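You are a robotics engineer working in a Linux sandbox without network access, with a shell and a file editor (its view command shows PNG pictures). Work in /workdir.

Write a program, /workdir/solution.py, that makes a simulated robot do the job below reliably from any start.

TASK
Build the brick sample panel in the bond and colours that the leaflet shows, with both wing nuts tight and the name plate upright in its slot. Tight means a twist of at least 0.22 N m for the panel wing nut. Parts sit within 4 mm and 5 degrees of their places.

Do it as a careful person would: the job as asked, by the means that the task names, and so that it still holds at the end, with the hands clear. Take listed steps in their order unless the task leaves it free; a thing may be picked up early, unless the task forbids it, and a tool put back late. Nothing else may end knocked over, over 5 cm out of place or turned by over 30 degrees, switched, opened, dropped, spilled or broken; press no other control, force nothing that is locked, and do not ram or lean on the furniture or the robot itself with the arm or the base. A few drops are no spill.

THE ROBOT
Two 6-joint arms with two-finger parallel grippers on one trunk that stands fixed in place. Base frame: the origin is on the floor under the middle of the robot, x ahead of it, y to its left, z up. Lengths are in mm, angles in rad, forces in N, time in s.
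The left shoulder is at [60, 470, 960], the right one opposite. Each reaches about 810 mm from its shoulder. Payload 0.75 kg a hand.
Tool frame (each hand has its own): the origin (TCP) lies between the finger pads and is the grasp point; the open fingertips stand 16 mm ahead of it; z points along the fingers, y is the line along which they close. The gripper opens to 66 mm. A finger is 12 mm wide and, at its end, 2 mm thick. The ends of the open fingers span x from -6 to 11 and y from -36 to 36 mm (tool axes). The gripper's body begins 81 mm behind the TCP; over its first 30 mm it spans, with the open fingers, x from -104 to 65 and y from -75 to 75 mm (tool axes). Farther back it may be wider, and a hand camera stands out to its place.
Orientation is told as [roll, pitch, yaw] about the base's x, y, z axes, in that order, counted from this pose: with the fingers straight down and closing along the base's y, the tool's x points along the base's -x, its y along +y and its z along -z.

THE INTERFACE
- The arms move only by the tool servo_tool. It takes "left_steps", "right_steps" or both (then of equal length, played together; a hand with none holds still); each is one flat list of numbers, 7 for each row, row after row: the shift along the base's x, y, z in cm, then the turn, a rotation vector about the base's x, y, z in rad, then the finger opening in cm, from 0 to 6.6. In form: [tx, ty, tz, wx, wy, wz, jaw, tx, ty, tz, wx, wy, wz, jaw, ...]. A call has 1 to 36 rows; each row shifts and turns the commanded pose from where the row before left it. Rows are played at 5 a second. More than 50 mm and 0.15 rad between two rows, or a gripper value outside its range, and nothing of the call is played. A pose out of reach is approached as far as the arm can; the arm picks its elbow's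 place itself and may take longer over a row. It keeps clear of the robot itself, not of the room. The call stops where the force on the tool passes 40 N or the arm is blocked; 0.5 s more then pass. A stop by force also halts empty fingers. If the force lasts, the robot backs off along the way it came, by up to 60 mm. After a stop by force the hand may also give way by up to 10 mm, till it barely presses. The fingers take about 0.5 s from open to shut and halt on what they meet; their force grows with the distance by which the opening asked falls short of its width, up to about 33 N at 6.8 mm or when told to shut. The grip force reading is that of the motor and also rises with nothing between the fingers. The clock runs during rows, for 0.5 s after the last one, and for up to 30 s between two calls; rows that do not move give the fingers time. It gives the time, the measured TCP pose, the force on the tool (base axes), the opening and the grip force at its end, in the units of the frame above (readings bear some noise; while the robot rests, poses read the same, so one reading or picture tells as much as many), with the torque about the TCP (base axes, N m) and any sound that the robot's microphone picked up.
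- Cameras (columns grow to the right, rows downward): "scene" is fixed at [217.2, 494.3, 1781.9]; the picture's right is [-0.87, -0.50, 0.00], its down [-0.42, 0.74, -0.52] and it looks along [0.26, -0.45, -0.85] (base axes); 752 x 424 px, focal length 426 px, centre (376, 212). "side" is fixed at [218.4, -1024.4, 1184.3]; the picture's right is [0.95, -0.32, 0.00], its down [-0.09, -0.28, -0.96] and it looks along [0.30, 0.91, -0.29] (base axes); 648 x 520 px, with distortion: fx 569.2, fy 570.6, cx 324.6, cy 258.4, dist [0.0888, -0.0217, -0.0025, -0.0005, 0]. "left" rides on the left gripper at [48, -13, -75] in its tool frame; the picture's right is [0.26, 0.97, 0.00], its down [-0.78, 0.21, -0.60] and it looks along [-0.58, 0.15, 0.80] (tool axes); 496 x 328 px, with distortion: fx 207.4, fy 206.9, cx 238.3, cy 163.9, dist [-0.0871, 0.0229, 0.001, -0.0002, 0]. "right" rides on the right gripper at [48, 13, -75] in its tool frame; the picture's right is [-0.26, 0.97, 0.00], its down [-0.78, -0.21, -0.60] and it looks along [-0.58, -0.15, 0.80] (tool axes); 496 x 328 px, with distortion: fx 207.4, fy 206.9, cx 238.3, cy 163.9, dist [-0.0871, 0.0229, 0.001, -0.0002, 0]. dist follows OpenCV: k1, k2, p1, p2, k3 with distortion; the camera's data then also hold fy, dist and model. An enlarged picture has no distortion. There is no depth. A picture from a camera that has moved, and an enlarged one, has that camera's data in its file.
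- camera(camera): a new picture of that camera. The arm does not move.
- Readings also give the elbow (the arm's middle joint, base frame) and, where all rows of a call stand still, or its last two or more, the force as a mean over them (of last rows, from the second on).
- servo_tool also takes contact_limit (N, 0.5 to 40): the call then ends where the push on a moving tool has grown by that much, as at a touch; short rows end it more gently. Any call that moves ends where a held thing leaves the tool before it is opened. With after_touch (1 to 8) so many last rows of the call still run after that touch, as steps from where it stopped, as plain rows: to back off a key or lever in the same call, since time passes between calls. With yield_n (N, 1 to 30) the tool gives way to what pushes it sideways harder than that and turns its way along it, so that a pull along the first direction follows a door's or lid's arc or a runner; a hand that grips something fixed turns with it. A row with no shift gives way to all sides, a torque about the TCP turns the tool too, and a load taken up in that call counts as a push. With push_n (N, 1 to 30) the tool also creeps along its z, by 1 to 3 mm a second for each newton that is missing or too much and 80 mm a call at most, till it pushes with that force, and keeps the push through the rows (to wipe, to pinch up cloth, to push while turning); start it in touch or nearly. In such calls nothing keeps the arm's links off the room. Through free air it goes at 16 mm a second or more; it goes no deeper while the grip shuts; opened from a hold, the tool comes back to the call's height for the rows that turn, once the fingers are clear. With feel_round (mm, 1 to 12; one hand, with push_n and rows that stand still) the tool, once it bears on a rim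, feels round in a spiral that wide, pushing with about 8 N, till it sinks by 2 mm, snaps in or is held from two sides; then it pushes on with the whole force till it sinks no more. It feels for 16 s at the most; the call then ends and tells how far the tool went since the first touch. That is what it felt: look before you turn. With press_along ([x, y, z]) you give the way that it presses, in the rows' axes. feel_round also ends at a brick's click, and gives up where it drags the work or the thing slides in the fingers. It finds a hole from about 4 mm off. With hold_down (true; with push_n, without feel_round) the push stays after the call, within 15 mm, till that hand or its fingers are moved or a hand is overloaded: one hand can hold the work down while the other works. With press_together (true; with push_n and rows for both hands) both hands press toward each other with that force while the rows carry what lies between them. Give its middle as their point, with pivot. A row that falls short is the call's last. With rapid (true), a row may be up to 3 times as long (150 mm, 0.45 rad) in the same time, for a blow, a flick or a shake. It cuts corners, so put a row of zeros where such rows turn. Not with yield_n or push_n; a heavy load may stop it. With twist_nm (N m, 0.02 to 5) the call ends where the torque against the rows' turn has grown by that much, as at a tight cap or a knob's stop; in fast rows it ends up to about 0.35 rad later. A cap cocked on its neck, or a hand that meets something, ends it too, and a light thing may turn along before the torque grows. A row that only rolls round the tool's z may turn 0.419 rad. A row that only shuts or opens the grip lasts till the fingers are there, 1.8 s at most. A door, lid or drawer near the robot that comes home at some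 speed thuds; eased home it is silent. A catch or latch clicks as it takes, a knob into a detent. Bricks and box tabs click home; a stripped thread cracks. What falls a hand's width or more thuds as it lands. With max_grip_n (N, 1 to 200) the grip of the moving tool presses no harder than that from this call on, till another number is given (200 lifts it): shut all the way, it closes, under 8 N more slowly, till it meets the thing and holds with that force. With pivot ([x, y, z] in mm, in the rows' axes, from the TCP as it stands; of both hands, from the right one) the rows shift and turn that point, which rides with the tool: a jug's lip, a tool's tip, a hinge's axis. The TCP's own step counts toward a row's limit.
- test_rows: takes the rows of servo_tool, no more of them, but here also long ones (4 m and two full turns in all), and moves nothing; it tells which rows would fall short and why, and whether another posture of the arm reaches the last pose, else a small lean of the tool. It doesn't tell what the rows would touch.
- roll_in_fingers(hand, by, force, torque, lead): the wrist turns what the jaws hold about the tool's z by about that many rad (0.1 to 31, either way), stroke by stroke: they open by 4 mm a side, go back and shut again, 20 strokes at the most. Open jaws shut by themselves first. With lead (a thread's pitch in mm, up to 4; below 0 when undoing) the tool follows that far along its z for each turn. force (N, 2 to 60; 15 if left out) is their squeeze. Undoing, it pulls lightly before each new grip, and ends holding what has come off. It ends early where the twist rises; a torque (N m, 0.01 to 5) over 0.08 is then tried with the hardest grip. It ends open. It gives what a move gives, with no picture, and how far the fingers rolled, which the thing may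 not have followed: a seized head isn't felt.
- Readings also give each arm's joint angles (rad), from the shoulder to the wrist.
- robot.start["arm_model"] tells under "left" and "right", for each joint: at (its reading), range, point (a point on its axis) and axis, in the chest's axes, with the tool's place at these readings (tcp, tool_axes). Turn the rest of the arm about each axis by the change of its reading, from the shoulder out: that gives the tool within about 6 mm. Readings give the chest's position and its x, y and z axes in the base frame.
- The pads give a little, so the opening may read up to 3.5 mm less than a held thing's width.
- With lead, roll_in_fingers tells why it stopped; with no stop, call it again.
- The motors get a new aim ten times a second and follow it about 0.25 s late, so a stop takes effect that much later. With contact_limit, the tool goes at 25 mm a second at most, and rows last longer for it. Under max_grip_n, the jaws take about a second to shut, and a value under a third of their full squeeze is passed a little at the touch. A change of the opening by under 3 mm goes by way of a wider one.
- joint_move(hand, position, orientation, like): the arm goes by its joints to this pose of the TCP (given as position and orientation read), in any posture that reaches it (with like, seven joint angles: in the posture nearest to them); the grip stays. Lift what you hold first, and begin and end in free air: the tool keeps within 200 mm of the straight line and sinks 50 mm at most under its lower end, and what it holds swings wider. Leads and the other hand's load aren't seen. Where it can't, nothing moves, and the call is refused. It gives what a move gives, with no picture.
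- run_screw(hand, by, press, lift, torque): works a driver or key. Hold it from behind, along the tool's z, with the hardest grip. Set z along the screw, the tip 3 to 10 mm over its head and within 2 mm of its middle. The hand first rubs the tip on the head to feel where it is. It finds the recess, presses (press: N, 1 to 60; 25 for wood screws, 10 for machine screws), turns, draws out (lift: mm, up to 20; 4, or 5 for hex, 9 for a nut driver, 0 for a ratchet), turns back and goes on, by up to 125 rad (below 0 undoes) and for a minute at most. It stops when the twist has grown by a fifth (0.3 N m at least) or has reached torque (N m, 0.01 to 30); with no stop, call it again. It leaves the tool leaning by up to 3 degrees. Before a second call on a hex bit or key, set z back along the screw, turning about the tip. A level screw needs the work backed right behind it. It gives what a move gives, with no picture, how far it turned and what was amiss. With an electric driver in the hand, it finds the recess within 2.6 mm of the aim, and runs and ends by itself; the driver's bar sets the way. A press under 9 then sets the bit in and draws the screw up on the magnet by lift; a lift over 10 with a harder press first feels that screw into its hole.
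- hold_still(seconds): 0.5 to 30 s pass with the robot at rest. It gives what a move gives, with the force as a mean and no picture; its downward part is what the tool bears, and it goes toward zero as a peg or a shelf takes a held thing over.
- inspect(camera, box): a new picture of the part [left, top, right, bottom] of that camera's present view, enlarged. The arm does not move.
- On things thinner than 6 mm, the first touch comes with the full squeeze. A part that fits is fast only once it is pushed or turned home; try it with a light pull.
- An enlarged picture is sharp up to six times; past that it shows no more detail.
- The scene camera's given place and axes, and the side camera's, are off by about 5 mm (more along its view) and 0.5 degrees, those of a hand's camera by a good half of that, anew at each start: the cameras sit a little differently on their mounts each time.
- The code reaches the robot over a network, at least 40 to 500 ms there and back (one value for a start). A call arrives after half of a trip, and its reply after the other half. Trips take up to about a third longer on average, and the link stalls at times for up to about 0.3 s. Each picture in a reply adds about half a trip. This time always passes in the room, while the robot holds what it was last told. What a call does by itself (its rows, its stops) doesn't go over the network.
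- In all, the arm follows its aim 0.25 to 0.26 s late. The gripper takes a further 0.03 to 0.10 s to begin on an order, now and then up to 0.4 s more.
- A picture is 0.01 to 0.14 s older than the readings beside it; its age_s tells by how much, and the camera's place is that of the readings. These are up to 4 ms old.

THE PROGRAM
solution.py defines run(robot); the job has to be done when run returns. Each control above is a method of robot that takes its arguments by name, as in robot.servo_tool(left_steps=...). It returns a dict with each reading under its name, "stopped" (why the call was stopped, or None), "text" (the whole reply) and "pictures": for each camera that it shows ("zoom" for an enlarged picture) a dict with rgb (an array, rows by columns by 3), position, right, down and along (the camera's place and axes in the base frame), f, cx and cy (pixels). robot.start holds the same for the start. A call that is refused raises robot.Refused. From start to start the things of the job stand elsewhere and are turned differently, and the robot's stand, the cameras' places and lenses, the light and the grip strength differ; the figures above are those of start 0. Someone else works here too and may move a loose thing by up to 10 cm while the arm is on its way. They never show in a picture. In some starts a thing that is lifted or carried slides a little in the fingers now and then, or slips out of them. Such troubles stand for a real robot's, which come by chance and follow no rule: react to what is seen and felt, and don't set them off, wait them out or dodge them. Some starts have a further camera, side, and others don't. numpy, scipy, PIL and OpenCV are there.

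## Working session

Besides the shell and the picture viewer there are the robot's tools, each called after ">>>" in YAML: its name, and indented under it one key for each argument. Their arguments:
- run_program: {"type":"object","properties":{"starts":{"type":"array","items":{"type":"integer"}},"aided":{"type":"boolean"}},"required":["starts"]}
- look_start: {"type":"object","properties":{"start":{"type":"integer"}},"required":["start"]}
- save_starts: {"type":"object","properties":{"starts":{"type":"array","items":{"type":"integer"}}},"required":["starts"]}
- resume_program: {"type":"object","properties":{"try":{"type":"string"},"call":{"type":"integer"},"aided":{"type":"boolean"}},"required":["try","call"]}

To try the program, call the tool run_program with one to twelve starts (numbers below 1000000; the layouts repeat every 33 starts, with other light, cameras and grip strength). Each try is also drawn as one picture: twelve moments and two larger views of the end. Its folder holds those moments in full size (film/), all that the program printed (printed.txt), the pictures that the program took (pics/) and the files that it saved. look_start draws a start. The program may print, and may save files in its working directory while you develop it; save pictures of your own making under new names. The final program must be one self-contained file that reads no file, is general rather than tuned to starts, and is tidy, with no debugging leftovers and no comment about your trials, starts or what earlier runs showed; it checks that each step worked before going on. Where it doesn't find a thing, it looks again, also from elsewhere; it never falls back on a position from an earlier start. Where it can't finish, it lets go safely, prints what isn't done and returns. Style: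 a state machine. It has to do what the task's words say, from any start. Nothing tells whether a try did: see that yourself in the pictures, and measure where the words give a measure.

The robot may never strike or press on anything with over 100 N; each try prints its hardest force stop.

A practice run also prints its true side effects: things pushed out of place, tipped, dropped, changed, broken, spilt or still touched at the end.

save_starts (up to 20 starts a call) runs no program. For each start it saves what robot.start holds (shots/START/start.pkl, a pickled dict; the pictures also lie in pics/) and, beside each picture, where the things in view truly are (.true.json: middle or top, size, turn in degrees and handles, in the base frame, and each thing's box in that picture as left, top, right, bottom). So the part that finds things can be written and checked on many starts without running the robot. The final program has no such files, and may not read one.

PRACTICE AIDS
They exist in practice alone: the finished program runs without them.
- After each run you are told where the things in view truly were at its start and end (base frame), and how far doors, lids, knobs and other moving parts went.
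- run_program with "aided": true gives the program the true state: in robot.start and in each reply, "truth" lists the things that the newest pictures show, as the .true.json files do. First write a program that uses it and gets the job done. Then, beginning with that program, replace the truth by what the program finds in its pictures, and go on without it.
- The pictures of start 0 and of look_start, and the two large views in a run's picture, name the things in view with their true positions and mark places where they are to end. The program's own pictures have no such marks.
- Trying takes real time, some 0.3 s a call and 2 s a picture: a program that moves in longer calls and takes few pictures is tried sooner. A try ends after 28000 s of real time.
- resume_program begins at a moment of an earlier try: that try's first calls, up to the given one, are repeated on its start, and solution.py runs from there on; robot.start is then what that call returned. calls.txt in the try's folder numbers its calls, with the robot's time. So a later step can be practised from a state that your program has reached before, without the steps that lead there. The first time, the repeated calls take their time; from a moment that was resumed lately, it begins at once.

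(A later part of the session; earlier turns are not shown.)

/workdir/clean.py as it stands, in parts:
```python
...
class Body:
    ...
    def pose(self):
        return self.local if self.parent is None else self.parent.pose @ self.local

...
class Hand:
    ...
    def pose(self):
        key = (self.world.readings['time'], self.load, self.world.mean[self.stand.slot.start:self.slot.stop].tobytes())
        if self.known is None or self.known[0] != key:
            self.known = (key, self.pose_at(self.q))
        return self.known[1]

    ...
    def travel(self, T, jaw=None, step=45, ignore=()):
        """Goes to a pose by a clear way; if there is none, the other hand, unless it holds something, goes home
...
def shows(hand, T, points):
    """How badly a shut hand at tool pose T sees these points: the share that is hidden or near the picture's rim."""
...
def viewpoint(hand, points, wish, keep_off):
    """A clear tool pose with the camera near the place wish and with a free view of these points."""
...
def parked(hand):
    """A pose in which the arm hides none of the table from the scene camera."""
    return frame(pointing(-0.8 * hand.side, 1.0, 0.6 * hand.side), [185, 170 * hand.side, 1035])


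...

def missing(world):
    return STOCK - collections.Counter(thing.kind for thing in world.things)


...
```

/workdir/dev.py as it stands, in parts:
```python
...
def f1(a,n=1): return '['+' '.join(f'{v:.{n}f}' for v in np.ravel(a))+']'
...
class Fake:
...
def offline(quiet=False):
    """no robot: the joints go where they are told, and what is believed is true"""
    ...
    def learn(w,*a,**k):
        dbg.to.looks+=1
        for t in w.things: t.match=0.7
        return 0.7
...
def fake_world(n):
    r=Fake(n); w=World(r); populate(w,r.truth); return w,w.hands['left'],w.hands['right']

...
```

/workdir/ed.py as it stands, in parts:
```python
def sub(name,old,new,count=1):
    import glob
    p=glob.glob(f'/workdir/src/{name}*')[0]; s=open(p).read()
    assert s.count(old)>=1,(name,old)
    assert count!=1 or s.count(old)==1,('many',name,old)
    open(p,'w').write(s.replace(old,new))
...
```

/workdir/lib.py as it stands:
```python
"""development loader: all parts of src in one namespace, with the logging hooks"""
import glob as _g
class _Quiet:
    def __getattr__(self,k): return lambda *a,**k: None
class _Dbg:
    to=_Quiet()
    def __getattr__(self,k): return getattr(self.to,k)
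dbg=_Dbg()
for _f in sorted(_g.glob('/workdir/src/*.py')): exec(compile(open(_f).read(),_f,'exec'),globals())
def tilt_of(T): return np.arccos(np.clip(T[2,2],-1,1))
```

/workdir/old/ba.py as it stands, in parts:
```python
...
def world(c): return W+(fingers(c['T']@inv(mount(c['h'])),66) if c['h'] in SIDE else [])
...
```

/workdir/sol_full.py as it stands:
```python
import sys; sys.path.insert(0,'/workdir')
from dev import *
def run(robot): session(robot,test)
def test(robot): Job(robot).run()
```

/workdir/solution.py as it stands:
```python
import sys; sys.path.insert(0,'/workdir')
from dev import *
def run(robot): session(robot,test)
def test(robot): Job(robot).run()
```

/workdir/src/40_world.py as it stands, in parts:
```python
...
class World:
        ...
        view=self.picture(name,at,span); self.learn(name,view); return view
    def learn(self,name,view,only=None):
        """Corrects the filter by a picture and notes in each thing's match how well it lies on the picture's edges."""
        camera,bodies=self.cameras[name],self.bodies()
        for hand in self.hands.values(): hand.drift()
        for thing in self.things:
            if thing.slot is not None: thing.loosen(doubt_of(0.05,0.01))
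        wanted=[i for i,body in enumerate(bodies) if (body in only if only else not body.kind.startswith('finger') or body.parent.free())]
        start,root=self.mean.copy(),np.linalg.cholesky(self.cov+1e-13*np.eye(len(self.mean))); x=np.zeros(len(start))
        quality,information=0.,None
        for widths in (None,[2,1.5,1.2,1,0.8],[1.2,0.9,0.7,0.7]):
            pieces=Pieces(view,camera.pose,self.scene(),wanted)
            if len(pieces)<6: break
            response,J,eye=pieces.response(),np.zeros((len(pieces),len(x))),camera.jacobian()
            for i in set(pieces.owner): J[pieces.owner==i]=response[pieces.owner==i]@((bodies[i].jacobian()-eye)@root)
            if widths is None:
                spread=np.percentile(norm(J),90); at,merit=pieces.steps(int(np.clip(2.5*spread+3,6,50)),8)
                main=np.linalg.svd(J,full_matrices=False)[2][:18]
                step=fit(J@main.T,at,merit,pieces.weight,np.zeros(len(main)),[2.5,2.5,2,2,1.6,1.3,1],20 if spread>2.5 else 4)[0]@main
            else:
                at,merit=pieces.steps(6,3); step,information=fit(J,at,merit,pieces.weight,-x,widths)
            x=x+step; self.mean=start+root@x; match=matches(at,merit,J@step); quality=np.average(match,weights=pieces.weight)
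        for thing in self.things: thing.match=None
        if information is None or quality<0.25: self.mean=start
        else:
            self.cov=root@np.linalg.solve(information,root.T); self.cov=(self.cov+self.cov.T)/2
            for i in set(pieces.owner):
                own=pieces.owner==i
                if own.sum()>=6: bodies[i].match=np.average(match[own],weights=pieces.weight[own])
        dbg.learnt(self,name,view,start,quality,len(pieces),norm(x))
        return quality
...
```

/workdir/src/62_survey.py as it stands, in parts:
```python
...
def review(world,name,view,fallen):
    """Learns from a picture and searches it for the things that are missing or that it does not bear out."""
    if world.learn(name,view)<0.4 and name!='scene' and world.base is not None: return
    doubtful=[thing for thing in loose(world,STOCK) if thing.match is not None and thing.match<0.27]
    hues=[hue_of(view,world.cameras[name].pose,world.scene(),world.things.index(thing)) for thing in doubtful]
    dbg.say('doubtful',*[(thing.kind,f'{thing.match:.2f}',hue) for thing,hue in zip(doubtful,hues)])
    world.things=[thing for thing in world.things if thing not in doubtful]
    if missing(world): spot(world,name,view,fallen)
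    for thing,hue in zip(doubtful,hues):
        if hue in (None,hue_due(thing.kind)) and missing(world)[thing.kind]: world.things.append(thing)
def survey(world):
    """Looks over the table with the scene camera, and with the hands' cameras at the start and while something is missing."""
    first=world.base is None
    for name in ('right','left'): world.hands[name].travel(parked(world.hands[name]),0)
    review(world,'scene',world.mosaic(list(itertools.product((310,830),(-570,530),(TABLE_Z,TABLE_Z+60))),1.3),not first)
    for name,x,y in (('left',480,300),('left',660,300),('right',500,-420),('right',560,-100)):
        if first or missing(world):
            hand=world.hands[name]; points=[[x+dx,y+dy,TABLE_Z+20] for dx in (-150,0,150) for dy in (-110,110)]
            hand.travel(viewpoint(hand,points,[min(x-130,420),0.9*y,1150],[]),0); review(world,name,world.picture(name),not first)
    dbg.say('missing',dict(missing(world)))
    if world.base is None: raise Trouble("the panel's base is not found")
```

View /workdir/v/a.png

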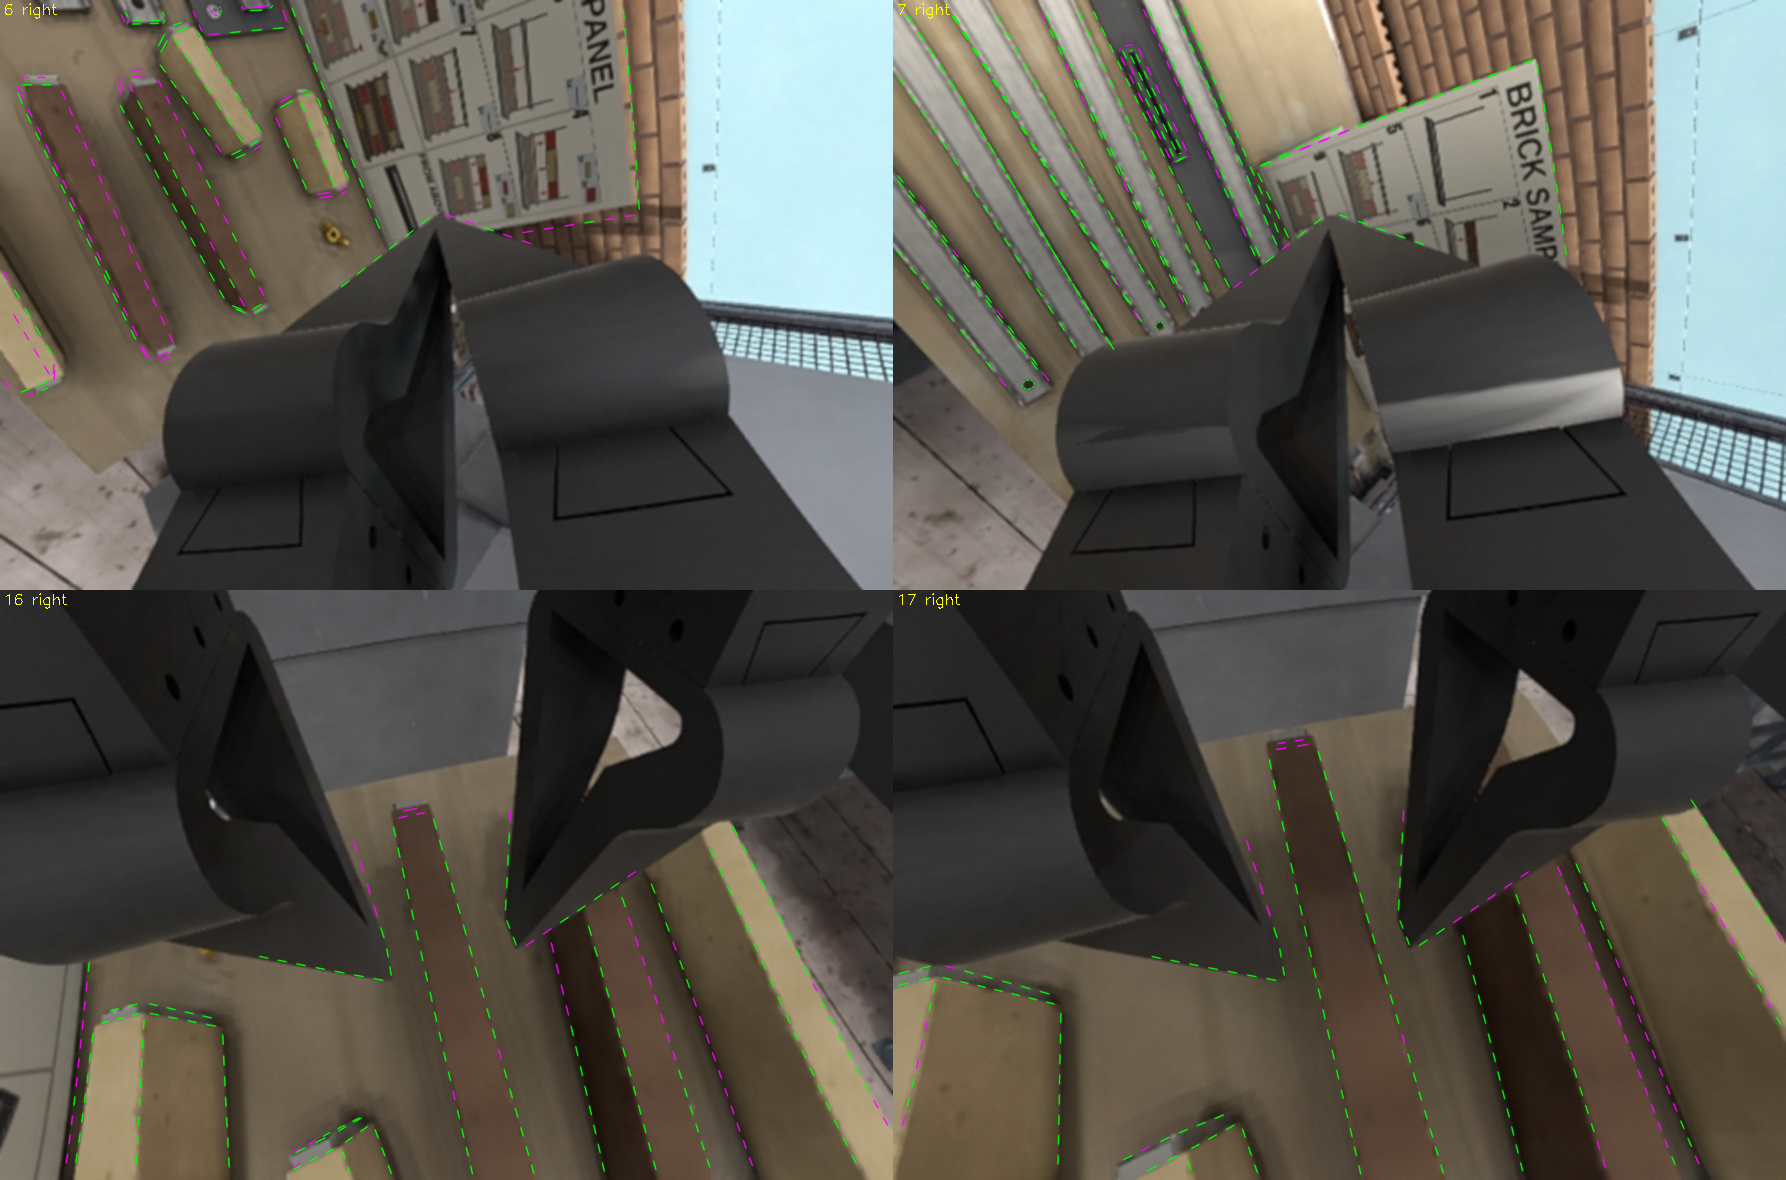

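```bash
cd /workdir; df -h /workdir | tail -1; cat ed.py; python3 - <<'E'
from ed import *
sub('40',"def learn(self,name,view,only=None):","def learn(self,name,view,only=None,least_quality=0.25):")
sub('40',"if information is None or quality<0.25: self.mean=start","if information is None or quality<least_quality: self.mean=start")
sub('62',"""    if world.learn(name,view)<0.4 and name!='scene' and world.base is not None: return
""","""    least=0.25 if name=='scene' else 0.38
    if world.learn(name,view,least_quality=least)<least and name!='scene' and world.base is not None: return
""")
sub('62',"""    for name,x,y in (('left',480,300),('left',660,300),('right',500,-420),('right',560,-100)):
        if first or missing(world):
""","""    for number,(name,x,y) in enumerate(LOOKOUTS):
        if first and number<4 or missing(world):
""")
sub('62',"def missing(world):","LOOKOUTS=(('left',480,300),('left',660,300),('right',560,-100),('right',500,-420),('right',620,-380),('left',560,100))\ndef missing(world):")
E
OMP_NUM_THREADS=1 timeout 500 python3 - <<'E'
from dev import *
offline(True)
for n in (0,1,2,5,7,11):
    w,l,r=fake_world(n)
    for name in ('right','left'): w.hands[name].travel(parked(w.hands[name]),0)
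    out=[]
    for name,x,y in LOOKOUTS:
        hand=w.hands[name]; points=[[x+dx,y+dy,TABLE_Z+20] for dx in (-150,0,150) for dy in (-110,110)]
        t=time.time(); T=viewpoint(hand,points,[min(x-130,420),0.9*y,1150],[]); hand.travel(T,0); out.append((f1(hand.camera.pose[:3,3],0),round(shows(hand,T,points),2),round(time.time()-t,1)))
    print(n,out)
E
```

```text
/dev/vda        252G  5.3G   76G   7% /
def sub(name,old,new,count=1):
    import glob
    p=glob.glob(f'/workdir/src/{name}*')[0]; s=open(p).read()
    assert s.count(old)>=1,(name,old)
    assert count!=1 or s.count(old)==1,('many',name,old)
    open(p,'w').write(s.replace(old,new))
def cut(name,start,end,new):
    import glob
    p=glob.glob(f'/workdir/src/{name}*')[0]; s=open(p).read(); a=s.index(start); b=s.index(end,a) if end else len(s)
    open(p,'w').write(s[:a]+new+s[b:])
0 [('[369 267 1149]', np.float64(0.28), 1.0), ('[442 246 1155]', np.float64(0.11), 0.6), ('[411 -61 1165]', np.float64(0.17), 0.5), ('[371 -368 1148]', np.float64(0.36), 1.0), ('[430 -330 1147]', np.float64(0.36), 1.0), ('[425 94 1171]', np.float64(0.17), 0.4)]
1 [('[344 268 1159]', np.float64(0.22), 0.9), ('[442 246 1155]', np.float64(0.03), 0.5), ('[411 -61 1165]', np.float64(0.17), 0.5), ('[366 -372 1154]', np.float64(0.33), 1.1), ('[418 -348 1147]', np.float64(0.5), 1.0), ('[425 94 1171]', np.float64(0.17), 0.5)]
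2 [('[344 268 1159]', np.float64(0.22), 1.0), ('[414 268 1159]', np.float64(0.19), 0.8), ('[398 -95 1182]', np.float64(0.33), 0.6), ('[368 -384 1147]', np.float64(0.33), 1.3), ('[421 -349 1157]', np.float64(0.5), 1.0), ('[439 87 1149]', np.float64(0.22), 0.5)]
5 [('[347 272 1150]', np.float64(0.33), 1.2), ('[414 268 1159]', np.float64(0.17), 0.7), ('[398 -95 1182]', np.float64(0.33), 0.5), ('[369 -382 1161]', np.float64(0.36), 0.9), ('[419 -349 1172]', np.float64(0.39), 1.0), ('[425 94 1171]', np.float64(0.17), 0.4)]
7 [('[344 268 1159]', np.float64(0.22), 1.0), ('[414 268 1159]', np.float64(0.19), 0.8), ('[398 -95 1182]', np.float64(0.33), 0.6), ('[368 -384 1147]', np.float64(0.33), 1.0), ('[421 -349 1157]', np.float64(0.5), 1.0), ('[425 94 1171]', np.float64(0.17), 0.5)]
11 [('[349 275 1144]', np.float64(0.33), 1.2), ('[408 270 1172]', np.float64(0.19), 0.9), ('[398 -95 1182]', np.float64(0.33), 0.6), ('[368 -384 1147]', np.float64(0.33), 1.0), ('[418 -348 1147]', np.float64(0.5), 0.9), ('[425 94 1171]', np.float64(0.17), 0.5)]
```

```bash
cd /workdir; cp sol_full.py solution.py; cat lib.py; (while true; do echo $(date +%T) $(ps -eo pcpu,rss,comm | awk '/python/{n++; r+=$2; c+=$1} END{print n,r/1024,c}') $(free -m | awk 'NR==2{print $7}'); sleep 120; done > /tmp/load.txt 2>&1 &) 
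```

```text
"""development loader: all parts of src in one namespace, with the logging hooks"""
import glob as _g
class _Quiet:
    def __getattr__(self,k): return lambda *a,**k: None
class _Dbg:
    to=_Quiet()
    def __getattr__(self,k): return getattr(self.to,k)
dbg=_Dbg()
for _f in sorted(_g.glob('/workdir/src/*.py')): exec(compile(open(_f).read(),_f,'exec'),globals())
def tilt_of(T): return np.arccos(np.clip(T[2,2],-1,1))
```

>>> run_program:
  starts: [24,25,26,27]

```text
start 24: the program ran to its end; ended at 1642 s after 875 calls; force stops 0; side effects: none; picture: runs/054_start24/film.png
truly, at the start (base frame, mm): brick slip middle [360.0, 353.0, 768.0], turned -97.0 degrees; brick slip middle [434.0, -357.0, 768.0], turned -90.0 degrees; joint rail middle [365.0, 13.0, 746.0], turned -89.0 degrees; half brick slip middle [516.0, 320.0, 768.0], turned -84.0 degrees; brick slip middle [367.0, -392.0, 768.0], turned -104.0 degrees; half brick slip middle [598.0, 349.0, 768.0], turned -93.0 degrees; joint rail middle [421.0, -13.0, 746.0], turned -90.0 degrees; brick slip middle [460.0, 357.0, 768.0], turned -92.0 degrees; brick slip middle [481.0, -380.0, 768.0], turned -88.0 degrees; joint rail middle [464.0, -10.0, 746.0], turned -90.0 degrees; half brick slip middle [528.0, -310.0, 768.0], turned -97.0 degrees; brick slip middle [412.0, 333.0, 768.0], turned -89.0 degrees; half brick slip middle [587.0, -318.0, 768.0], turned -108.0 degrees; joint rail middle [529.0, 18.0, 746.0], turned -92.0 degrees; name plate middle [640.0, 325.0, 768.0], turned -90.0 degrees; panel wing nut middle [550.0, -459.0, 751.0], turned -85.0 degrees
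truly, at the end (base frame, mm): brick slip middle [620.0, 93.0, 782.0], turned -90.0 degrees; brick slip middle [620.0, 93.0, 908.0], turned -90.0 degrees; joint rail middle [620.0, -11.0, 814.0], turned -90.0 degrees; half brick slip middle [620.0, 144.0, 845.0], turned -90.0 degrees; brick slip middle [620.0, -10.0, 845.0], turned -90.0 degrees; half brick slip middle [620.0, -164.0, 845.0], turned -90.0 degrees; joint rail middle [620.0, -11.0, 877.0], turned -90.0 degrees; brick slip middle [620.0, -113.0, 782.0], turned -90.0 degrees; brick slip middle [620.0, -113.0, 908.0], turned -90.0 degrees; joint rail middle [620.0, -11.0, 940.0], turned -90.0 degrees; half brick slip middle [620.0, 144.0, 971.0], turned -90.0 degrees; brick slip middle [621.0, -9.0, 971.0], turned -90.0 degrees; half brick slip middle [620.0, -164.0, 971.0], turned -90.0 degrees; joint rail middle [621.0, -11.0, 1003.0], turned -90.0 degrees; name plate middle [573.0, -11.0, 768.0], turned -90.0 degrees; panel wing nut middle [620.0, -219.0, 1017.0], turned -170.0 degrees
Trouble: the full brown is not where it was
Trouble: the half buff is not where it was

start 25: the program ran to its end; ended at 1512 s after 818 calls; force stops 0; side effects: none; picture: runs/054_start25/film.png
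truly, at the start (base frame, mm): brick slip middle [370.0, 397.0, 768.0], turned -86.0 degrees; brick slip middle [430.0, -375.0, 768.0], turned -87.0 degrees; joint rail middle [361.0, -21.0, 746.0], turned -89.0 degrees; half brick slip middle [533.0, 277.0, 768.0], turned -76.0 degrees; brick slip middle [360.0, -388.0, 768.0], turned -81.0 degrees; half brick slip middle [598.0, 345.0, 768.0], turned -73.0 degrees; joint rail middle [410.0, -10.0, 746.0], turned -90.0 degrees; brick slip middle [465.0, 357.0, 768.0], turned -94.0 degrees; brick slip middle [470.0, -365.0, 768.0], turned -90.0 degrees; joint rail middle [461.0, -8.0, 746.0], turned -92.0 degrees; half brick slip middle [507.0, -371.0, 768.0], turned -90.0 degrees; brick slip middle [417.0, 336.0, 768.0], turned -88.0 degrees; half brick slip middle [594.0, -376.0, 768.0], turned -103.0 degrees; joint rail middle [520.0, -24.0, 746.0], turned -89.0 degrees; name plate middle [640.0, 325.0, 768.0], turned -90.0 degrees; panel wing nut middle [597.0, -467.0, 751.0], turned -92.0 degrees
truly, at the end (base frame, mm): brick slip middle [620.0, 93.0, 908.0], turned -90.0 degrees; brick slip middle [620.0, -113.0, 782.0], turned -90.0 degrees; joint rail middle [620.0, -11.0, 814.0], turned -90.0 degrees; half brick slip middle [620.0, 144.0, 845.0], turned -90.0 degrees; brick slip middle [621.0, -10.0, 845.0], turned -90.0 degrees; half brick slip middle [620.0, -164.0, 845.0], turned -90.0 degrees; joint rail middle [620.0, -11.0, 877.0], turned -90.0 degrees; brick slip middle [620.0, 93.0, 782.0], turned -90.0 degrees; brick slip middle [620.0, -113.0, 908.0], turned -90.0 degrees; joint rail middle [620.0, -10.0, 940.0], turned -90.0 degrees; half brick slip middle [620.0, 144.0, 971.0], turned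 -90.0 degrees; brick slip middle [621.0, -10.0, 971.0], turned -90.0 degrees; half brick slip middle [620.0, -164.0, 971.0], turned -90.0 degrees; joint rail middle [621.0, -10.0, 1003.0], turned -90.0 degrees; name plate middle [573.0, -11.0, 768.0], turned -90.0 degrees; panel wing nut middle [620.0, -219.0, 1017.0], turned 139.0 degrees

start 26: the program ran to its end; ended at 272 s after 134 calls; force stops 3, the hardest at 40 N; side effects: panel slip is still touched; picture: runs/054_start26/film.png
truly, at the start (base frame, mm): brick slip middle [340.0, 368.0, 768.0], turned -89.0 degrees; brick slip middle [420.0, -370.0, 768.0], turned -83.0 degrees; joint rail middle [345.0, -19.0, 746.0], turned -89.0 degrees; half brick slip middle [527.0, 297.0, 768.0], turned -98.0 degrees; brick slip middle [355.0, -363.0, 768.0], turned -90.0 degrees; half brick slip middle [714.0, 281.0, 768.0], turned -98.0 degrees; joint rail middle [410.0, -10.0, 746.0], turned -90.0 degrees; brick slip middle [451.0, 344.0, 768.0], turned -90.0 degrees; brick slip middle [472.0, -378.0, 768.0], turned -91.0 degrees; joint rail middle [464.0, -18.0, 746.0], turned -91.0 degrees; half brick slip middle [525.0, -335.0, 768.0], turned -90.0 degrees; brick slip middle [392.0, 363.0, 768.0], turned -84.0 degrees; half brick slip middle [596.0, -361.0, 768.0], turned -75.0 degrees; joint rail middle [534.0, -46.0, 746.0], turned -90.0 degrees; name plate middle [640.0, 325.0, 768.0], turned -90.0 degrees; panel wing nut middle [607.0, -468.0, 751.0], turned -98.0 degrees
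truly, at the end (base frame, mm): brick slip middle [620.0, 93.0, 782.0], turned -90.0 degrees; brick slip middle [534.0, -171.0, 782.0], turned -82.0 degrees; joint rail middle [345.0, -19.0, 746.0], turned -89.0 degrees; half brick slip middle [527.0, 297.0, 768.0], turned -98.0 degrees; brick slip middle [355.0, -363.0, 768.0], turned -90.0 degrees; half brick slip middle [714.0, 281.0, 768.0], turned -98.0 degrees; joint rail middle [410.0, -10.0, 746.0], turned -90.0 degrees; brick slip middle [451.0, 344.0, 768.0], turned -90.0 degrees; brick slip middle [475.0, -378.0, 768.0], turned -90.0 degrees; joint rail middle [458.0, -20.0, 746.0], turned -90.0 degrees; half brick slip middle [525.0, -343.0, 768.0], turned -87.0 degrees; brick slip middle [392.0, 363.0, 768.0], turned -84.0 degrees; half brick slip middle [596.0, -361.0, 768.0], turned -75.0 degrees; joint rail middle [503.0, -71.0, 746.0], turned -85.0 degrees; name plate middle [640.0, 325.0, 768.0], turned -90.0 degrees; panel wing nut middle [607.0, -468.0, 751.0], turned -98.0 degrees
Trouble: the full brown has left the fingers
Trouble: the full brown slip does not go into the channel
Trouble: stopped in row 6 (right hand): the arm was blocked; the commanded pose is now the measured one
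Trouble: the right hand has met something
Trouble: stopped in row 6 (right hand): the arm was blocked; the commanded pose is now the measured one
Trouble: the right hand has met something
Trouble: the right hand has met something
Not done: the full brown slip 2 of course 1
Not done: the rail on course 1
Not done: the half red slip 1 of course 2
Not done: the full buff slip 2 of course 2
Not done: the half red slip 3 of course 2
Not done: the rail on course 2
Not done: the full brown slip 1 of course 3
Not done: the full brown slip 2 of course 3
Not done: the rail on course 3
Not done: the half buff slip 1 of course 4
Not done: the full red slip 2 of course 4
Not done: the half buff slip 3 of course 4
Not done: the rail on course 4
Not done: the name plate
Not done: the right wing nut
Not done: the left wing nut

start 27: the program ran to its end; ended at 678 s after 264 calls; force stops 1, the hardest at 40 N; side effects: none; picture: runs/054_start27/film.png
truly, at the start (base frame, mm): brick slip middle [358.0, 356.0, 768.0], turned -89.0 degrees; brick slip middle [402.0, -397.0, 768.0], turned -90.0 degrees; joint rail middle [353.0, -40.0, 746.0], turned -91.0 degrees; half brick slip middle [520.0, 325.0, 768.0], turned -118.0 degrees; brick slip middle [349.0, -397.0, 768.0], turned -84.0 degrees; half brick slip middle [609.0, 332.0, 768.0], turned -93.0 degrees; joint rail middle [404.0, 12.0, 746.0], turned -91.0 degrees; brick slip middle [457.0, 341.0, 768.0], turned -91.0 degrees; brick slip middle [464.0, -402.0, 768.0], turned -87.0 degrees; joint rail middle [456.0, -50.0, 746.0], turned -92.0 degrees; half brick slip middle [517.0, -342.0, 768.0], turned -97.0 degrees; brick slip middle [411.0, 385.0, 768.0], turned -94.0 degrees; half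 brick slip middle [582.0, -317.0, 768.0], turned -86.0 degrees; joint rail middle [520.0, 17.0, 746.0], turned -86.0 degrees; name plate middle [640.0, 325.0, 768.0], turned -90.0 degrees; panel wing nut middle [576.0, 429.0, 751.0], turned -66.0 degrees
truly, at the end (base frame, mm): brick slip middle [358.0, 356.0, 768.0], turned -89.0 degrees; brick slip middle [402.0, -397.0, 768.0], turned -90.0 degrees; joint rail middle [621.0, -11.0, 814.0], turned -90.0 degrees; half brick slip middle [520.0, 325.0, 768.0], turned -118.0 degrees; brick slip middle [349.0, -397.0, 768.0], turned -84.0 degrees; half brick slip middle [609.0, 332.0, 768.0], turned -93.0 degrees; joint rail middle [404.0, 12.0, 746.0], turned -91.0 degrees; brick slip middle [620.0, 93.0, 782.0], turned -90.0 degrees; brick slip middle [620.0, -113.0, 782.0], turned -90.0 degrees; joint rail middle [456.0, -50.0, 746.0], turned -92.0 degrees; half brick slip middle [517.0, -342.0, 768.0], turned -97.0 degrees; brick slip middle [374.0, 52.0, 768.0], turned -93.0 degrees; half brick slip middle [582.0, -317.0, 768.0], turned -86.0 degrees; joint rail middle [520.0, 17.0, 746.0], turned -86.0 degrees; name plate middle [640.0, 325.0, 768.0], turned -90.0 degrees; panel wing nut middle [522.0, -452.0, 751.0], turned -90.0 degrees
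Trouble: the full brown is not where it was
Trouble: the full brown is not where it was
Trouble: the full brown is not where it was
Trouble: the full brown is not where it was
Trouble: the half red slip does not go into the channel
Trouble: the left hand has met something
Trouble: stopped in row 4 (left hand): the arm was blocked; the commanded pose is now the measured one
Trouble: stopped in row 4 (left hand): the arm was blocked; the commanded pose is now the measured one
Trouble: stopped in row 4 (left hand): the arm was blocked; the commanded pose is now the measured one
Not done: the half red slip 1 of course 2
Not done: the full buff slip 2 of course 2
Not done: the half red slip 3 of course 2
Not done: the rail on course 2
Not done: the full brown slip 1 of course 3
Not done: the full brown slip 2 of course 3
Not done: the rail on course 3
Not done: the half buff slip 1 of course 4
Not done: the full red slip 2 of course 4
Not done: the half buff slip 3 of course 4
Not done: the rail on course 4
Not done: the name plate
Not done: the right wing nut
Not done: the left wing nut
```

```bash
cd /workdir; cat /tmp/load.txt; pkill -f "sleep 120"; for s in 24 25 26 27; do grep MARK runs/054_start$s/log.txt | tail -1; done; ./ov 054_start26 250
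```

```text
05:20:18 1 23.375 1.5 3652
05:22:18 9 593.141 48.6 3330
05:24:18 9 1425.7 160.3 2478
05:26:18 9 2683.86 129.1 1257
05:28:18 9 3130.93 106.3 745
05:30:19 9 3131.68 95.9 757
05:32:19 8 2484.11 67.6 1341
05:34:19 7 2468.54 66.2 1351
05:36:19 7 2610.6 64.5 1208
05:38:19 7 2611.18 64.5 1208
05:40:19 7 2502.75 60.6 1320
05:42:19 7 2502.91 56.7 1319
05:44:19 7 2503.12 53.5 1322
05:46:20 5 950.695 26.2 2813
05:48:20 5 950.777 25.3 2811
05:50:20 5 945.625 24.8 2818
05:52:20 5 945.762 24.3 2814
05:54:20 5 945.844 23.4 2817
05:56:20 5 945.879 22.6 2819
05:58:20 5 945.898 21.4 2816
06:00:20 5 945.934 20.6 2812
06:02:21 5 945.973 19.8 2815
06:04:21 5 946.059 19.3 2817
06:06:21 5 946.074 18.7 2816
06:08:21 4 583.555 11.7 3127
06:10:21 3 567.109 10.9 3146
06:12:21 2 39.5 2.1 3627
06:14:21 1 23.375 1.6 3622
#873 1638s MARK  real 2952s
#816 1508s MARK  real 2736s
#45 133s MARK  real 340s
#204 596s MARK  real 1212s
39:#20 96s missing {'nut': 1}
41:#20 96s STATE fetch the full brown slip 1 of course 1
44:#20 96s pick full brown left [341.4 374.1 740.0] z [0.0 -0.2 -1.0] skew 0.0
64:#40 128s landed [-9.4 -9.2 -99.2 103.8 -2.2 -2.2] 0 4 11
69:#45 133s rel [0.3 0.2 -0.0] [-0.0 -0.0 0.0] 0.68
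70:#45 133s MARK  real 340s
72:#45 133s STATE fetch the full brown slip 2 of course 1
75:#45 133s pick full brown right [471.6 -372.9 740.0] z [0.0 0.2 -1.0] skew 0.0
76:#47 139s RELOCATED 3 [-4.3 -3.4 -5.3 -1.0 -5.6 -1.6 -6.2 -1.2 -7.3 -1.4 -9.2]
84:#53 147s TROUBLE                                                                ~~~~~^^
92:    pick(hand,thing,grip)
94:  File "/workdir/src/65_handling.py", line 72, in pick
97:lib.Trouble: the full brown has left the fingers
99:#53 147s STATE recover the full brown slip 2 of course 1
106:#60 159s missing {}
108:#60 159s STATE fetch the full brown slip 2 of course 1
111:#60 159s pick full brown right [419.5 -366.9 739.9] z [0.0 0.2 -1.0] skew 0.0
131:#80 207s landed [-8.7 -11.0 -96.3 106.7 -2.4 -0.5] 0 4 11
132:#81 208s landed [-8.7 -10.9 -96.2 106.7 -1.5 0.5] 0 4 12.2
133:#82 209s landed [-9.8 -11.4 -96.7 106.3 -1.1 1.4] 0 4 13.4
138:#87 214s rel [1.3 3.4 -1.9] [-0.1 -0.0 -0.3] 0.5
139:#87 214s STATE mend the full brown slip 2 of course 1
144:#99 228s landed [-8.0 -11.0 -96.3 106.6 -2.1 -0.6] 0 4 11
145:#100 230s landed [-9.0 -12.2 -95.6 107.4 -1.0 1.8] 0 4 12.2
146:#101 231s landed [-10.9 -13.6 -97.4 105.6 1.7 3.0] 0 4 13.4
149:#107 237s landed [-5.3 -8.6 -96.6 106.4 -1.9 -0.9] 3.13 4 11
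150:#108 239s landed [-4.7 -9.0 -96.3 106.7 -1.4 -0.1] 3.13 4 12.2
151:#109 240s landed [-8.0 -11.2 -97.2 105.8 -2.1 -0.8] 3.13 4 13.4
152:#110 241s landed [-10.1 -12.8 -96.8 106.2 -1.2 0.4] 3.13 4 14.6
155:#116 246s TROUBLE                                                            ~~~~~^^
164:lib.Trouble: the full brown slip does not go into the channel
166:#116 246s STATE recover the full brown slip 2 of course 1
170:#117 249s TEXT ['stopped in row 6 (right hand): the arm was blocked; the commanded pose is now the measured one']
171:#119 250s TROUBLE "/workdir/src/80_job.py", line 47, in fit
183:lib.Trouble: stopped in row 6 (right hand): the arm was blocked; the commanded pose is now the measured one
185:#119 250s STATE recover the full brown slip 2 of course 1
189:#121 254s TEXT ['stopped in row 5 (right hand): the force on the tool passed its limit at 40 N (the readings are from after the stop); the commanded pose is now the measured one']
190:#123 256s TROUBLE ),HOVER+4)); self.part.loosen(pad_doubt(inverse(self.part.local),2,1.5)); self.look(); dbg.true(self.part,'hover')
200:lib.Trouble: the right hand has met something
202:#123 256s STATE recover the full brown slip 2 of course 1
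206:#125 260s TEXT ['stopped in row 6 (right hand): the arm was blocked; the commanded pose is now the measured one']
207:#127 262s TROUBLE "/workdir/src/80_job.py", line 47, in fit
219:lib.Trouble: stopped in row 6 (right hand): the arm was blocked; the commanded pose is now the measured one
221:#127 262s STATE give_up the full brown slip 2 of course 1
222:#128 264s TEXT ['stopped in row 5 (right hand): the force on the tool passed its limit at 40 N (the readings are from after the stop); the commanded pose is now the measured one']
223:#130 266s TROUBLE n put_down
234:lib.Trouble: the right hand has met something
236:#130 266s STATE finish the full brown slip 2 of course 1
237:#132 270s TEXT ['stopped in row 5 (right hand): the force on the tool passed its limit at 40 N (the readings are from after the stop); the commanded pose is now the measured one']
238:#134 272s TROUBLE kdir/src/80_job.py", line 69, in finish
249:lib.Trouble: the right hand has met something
```

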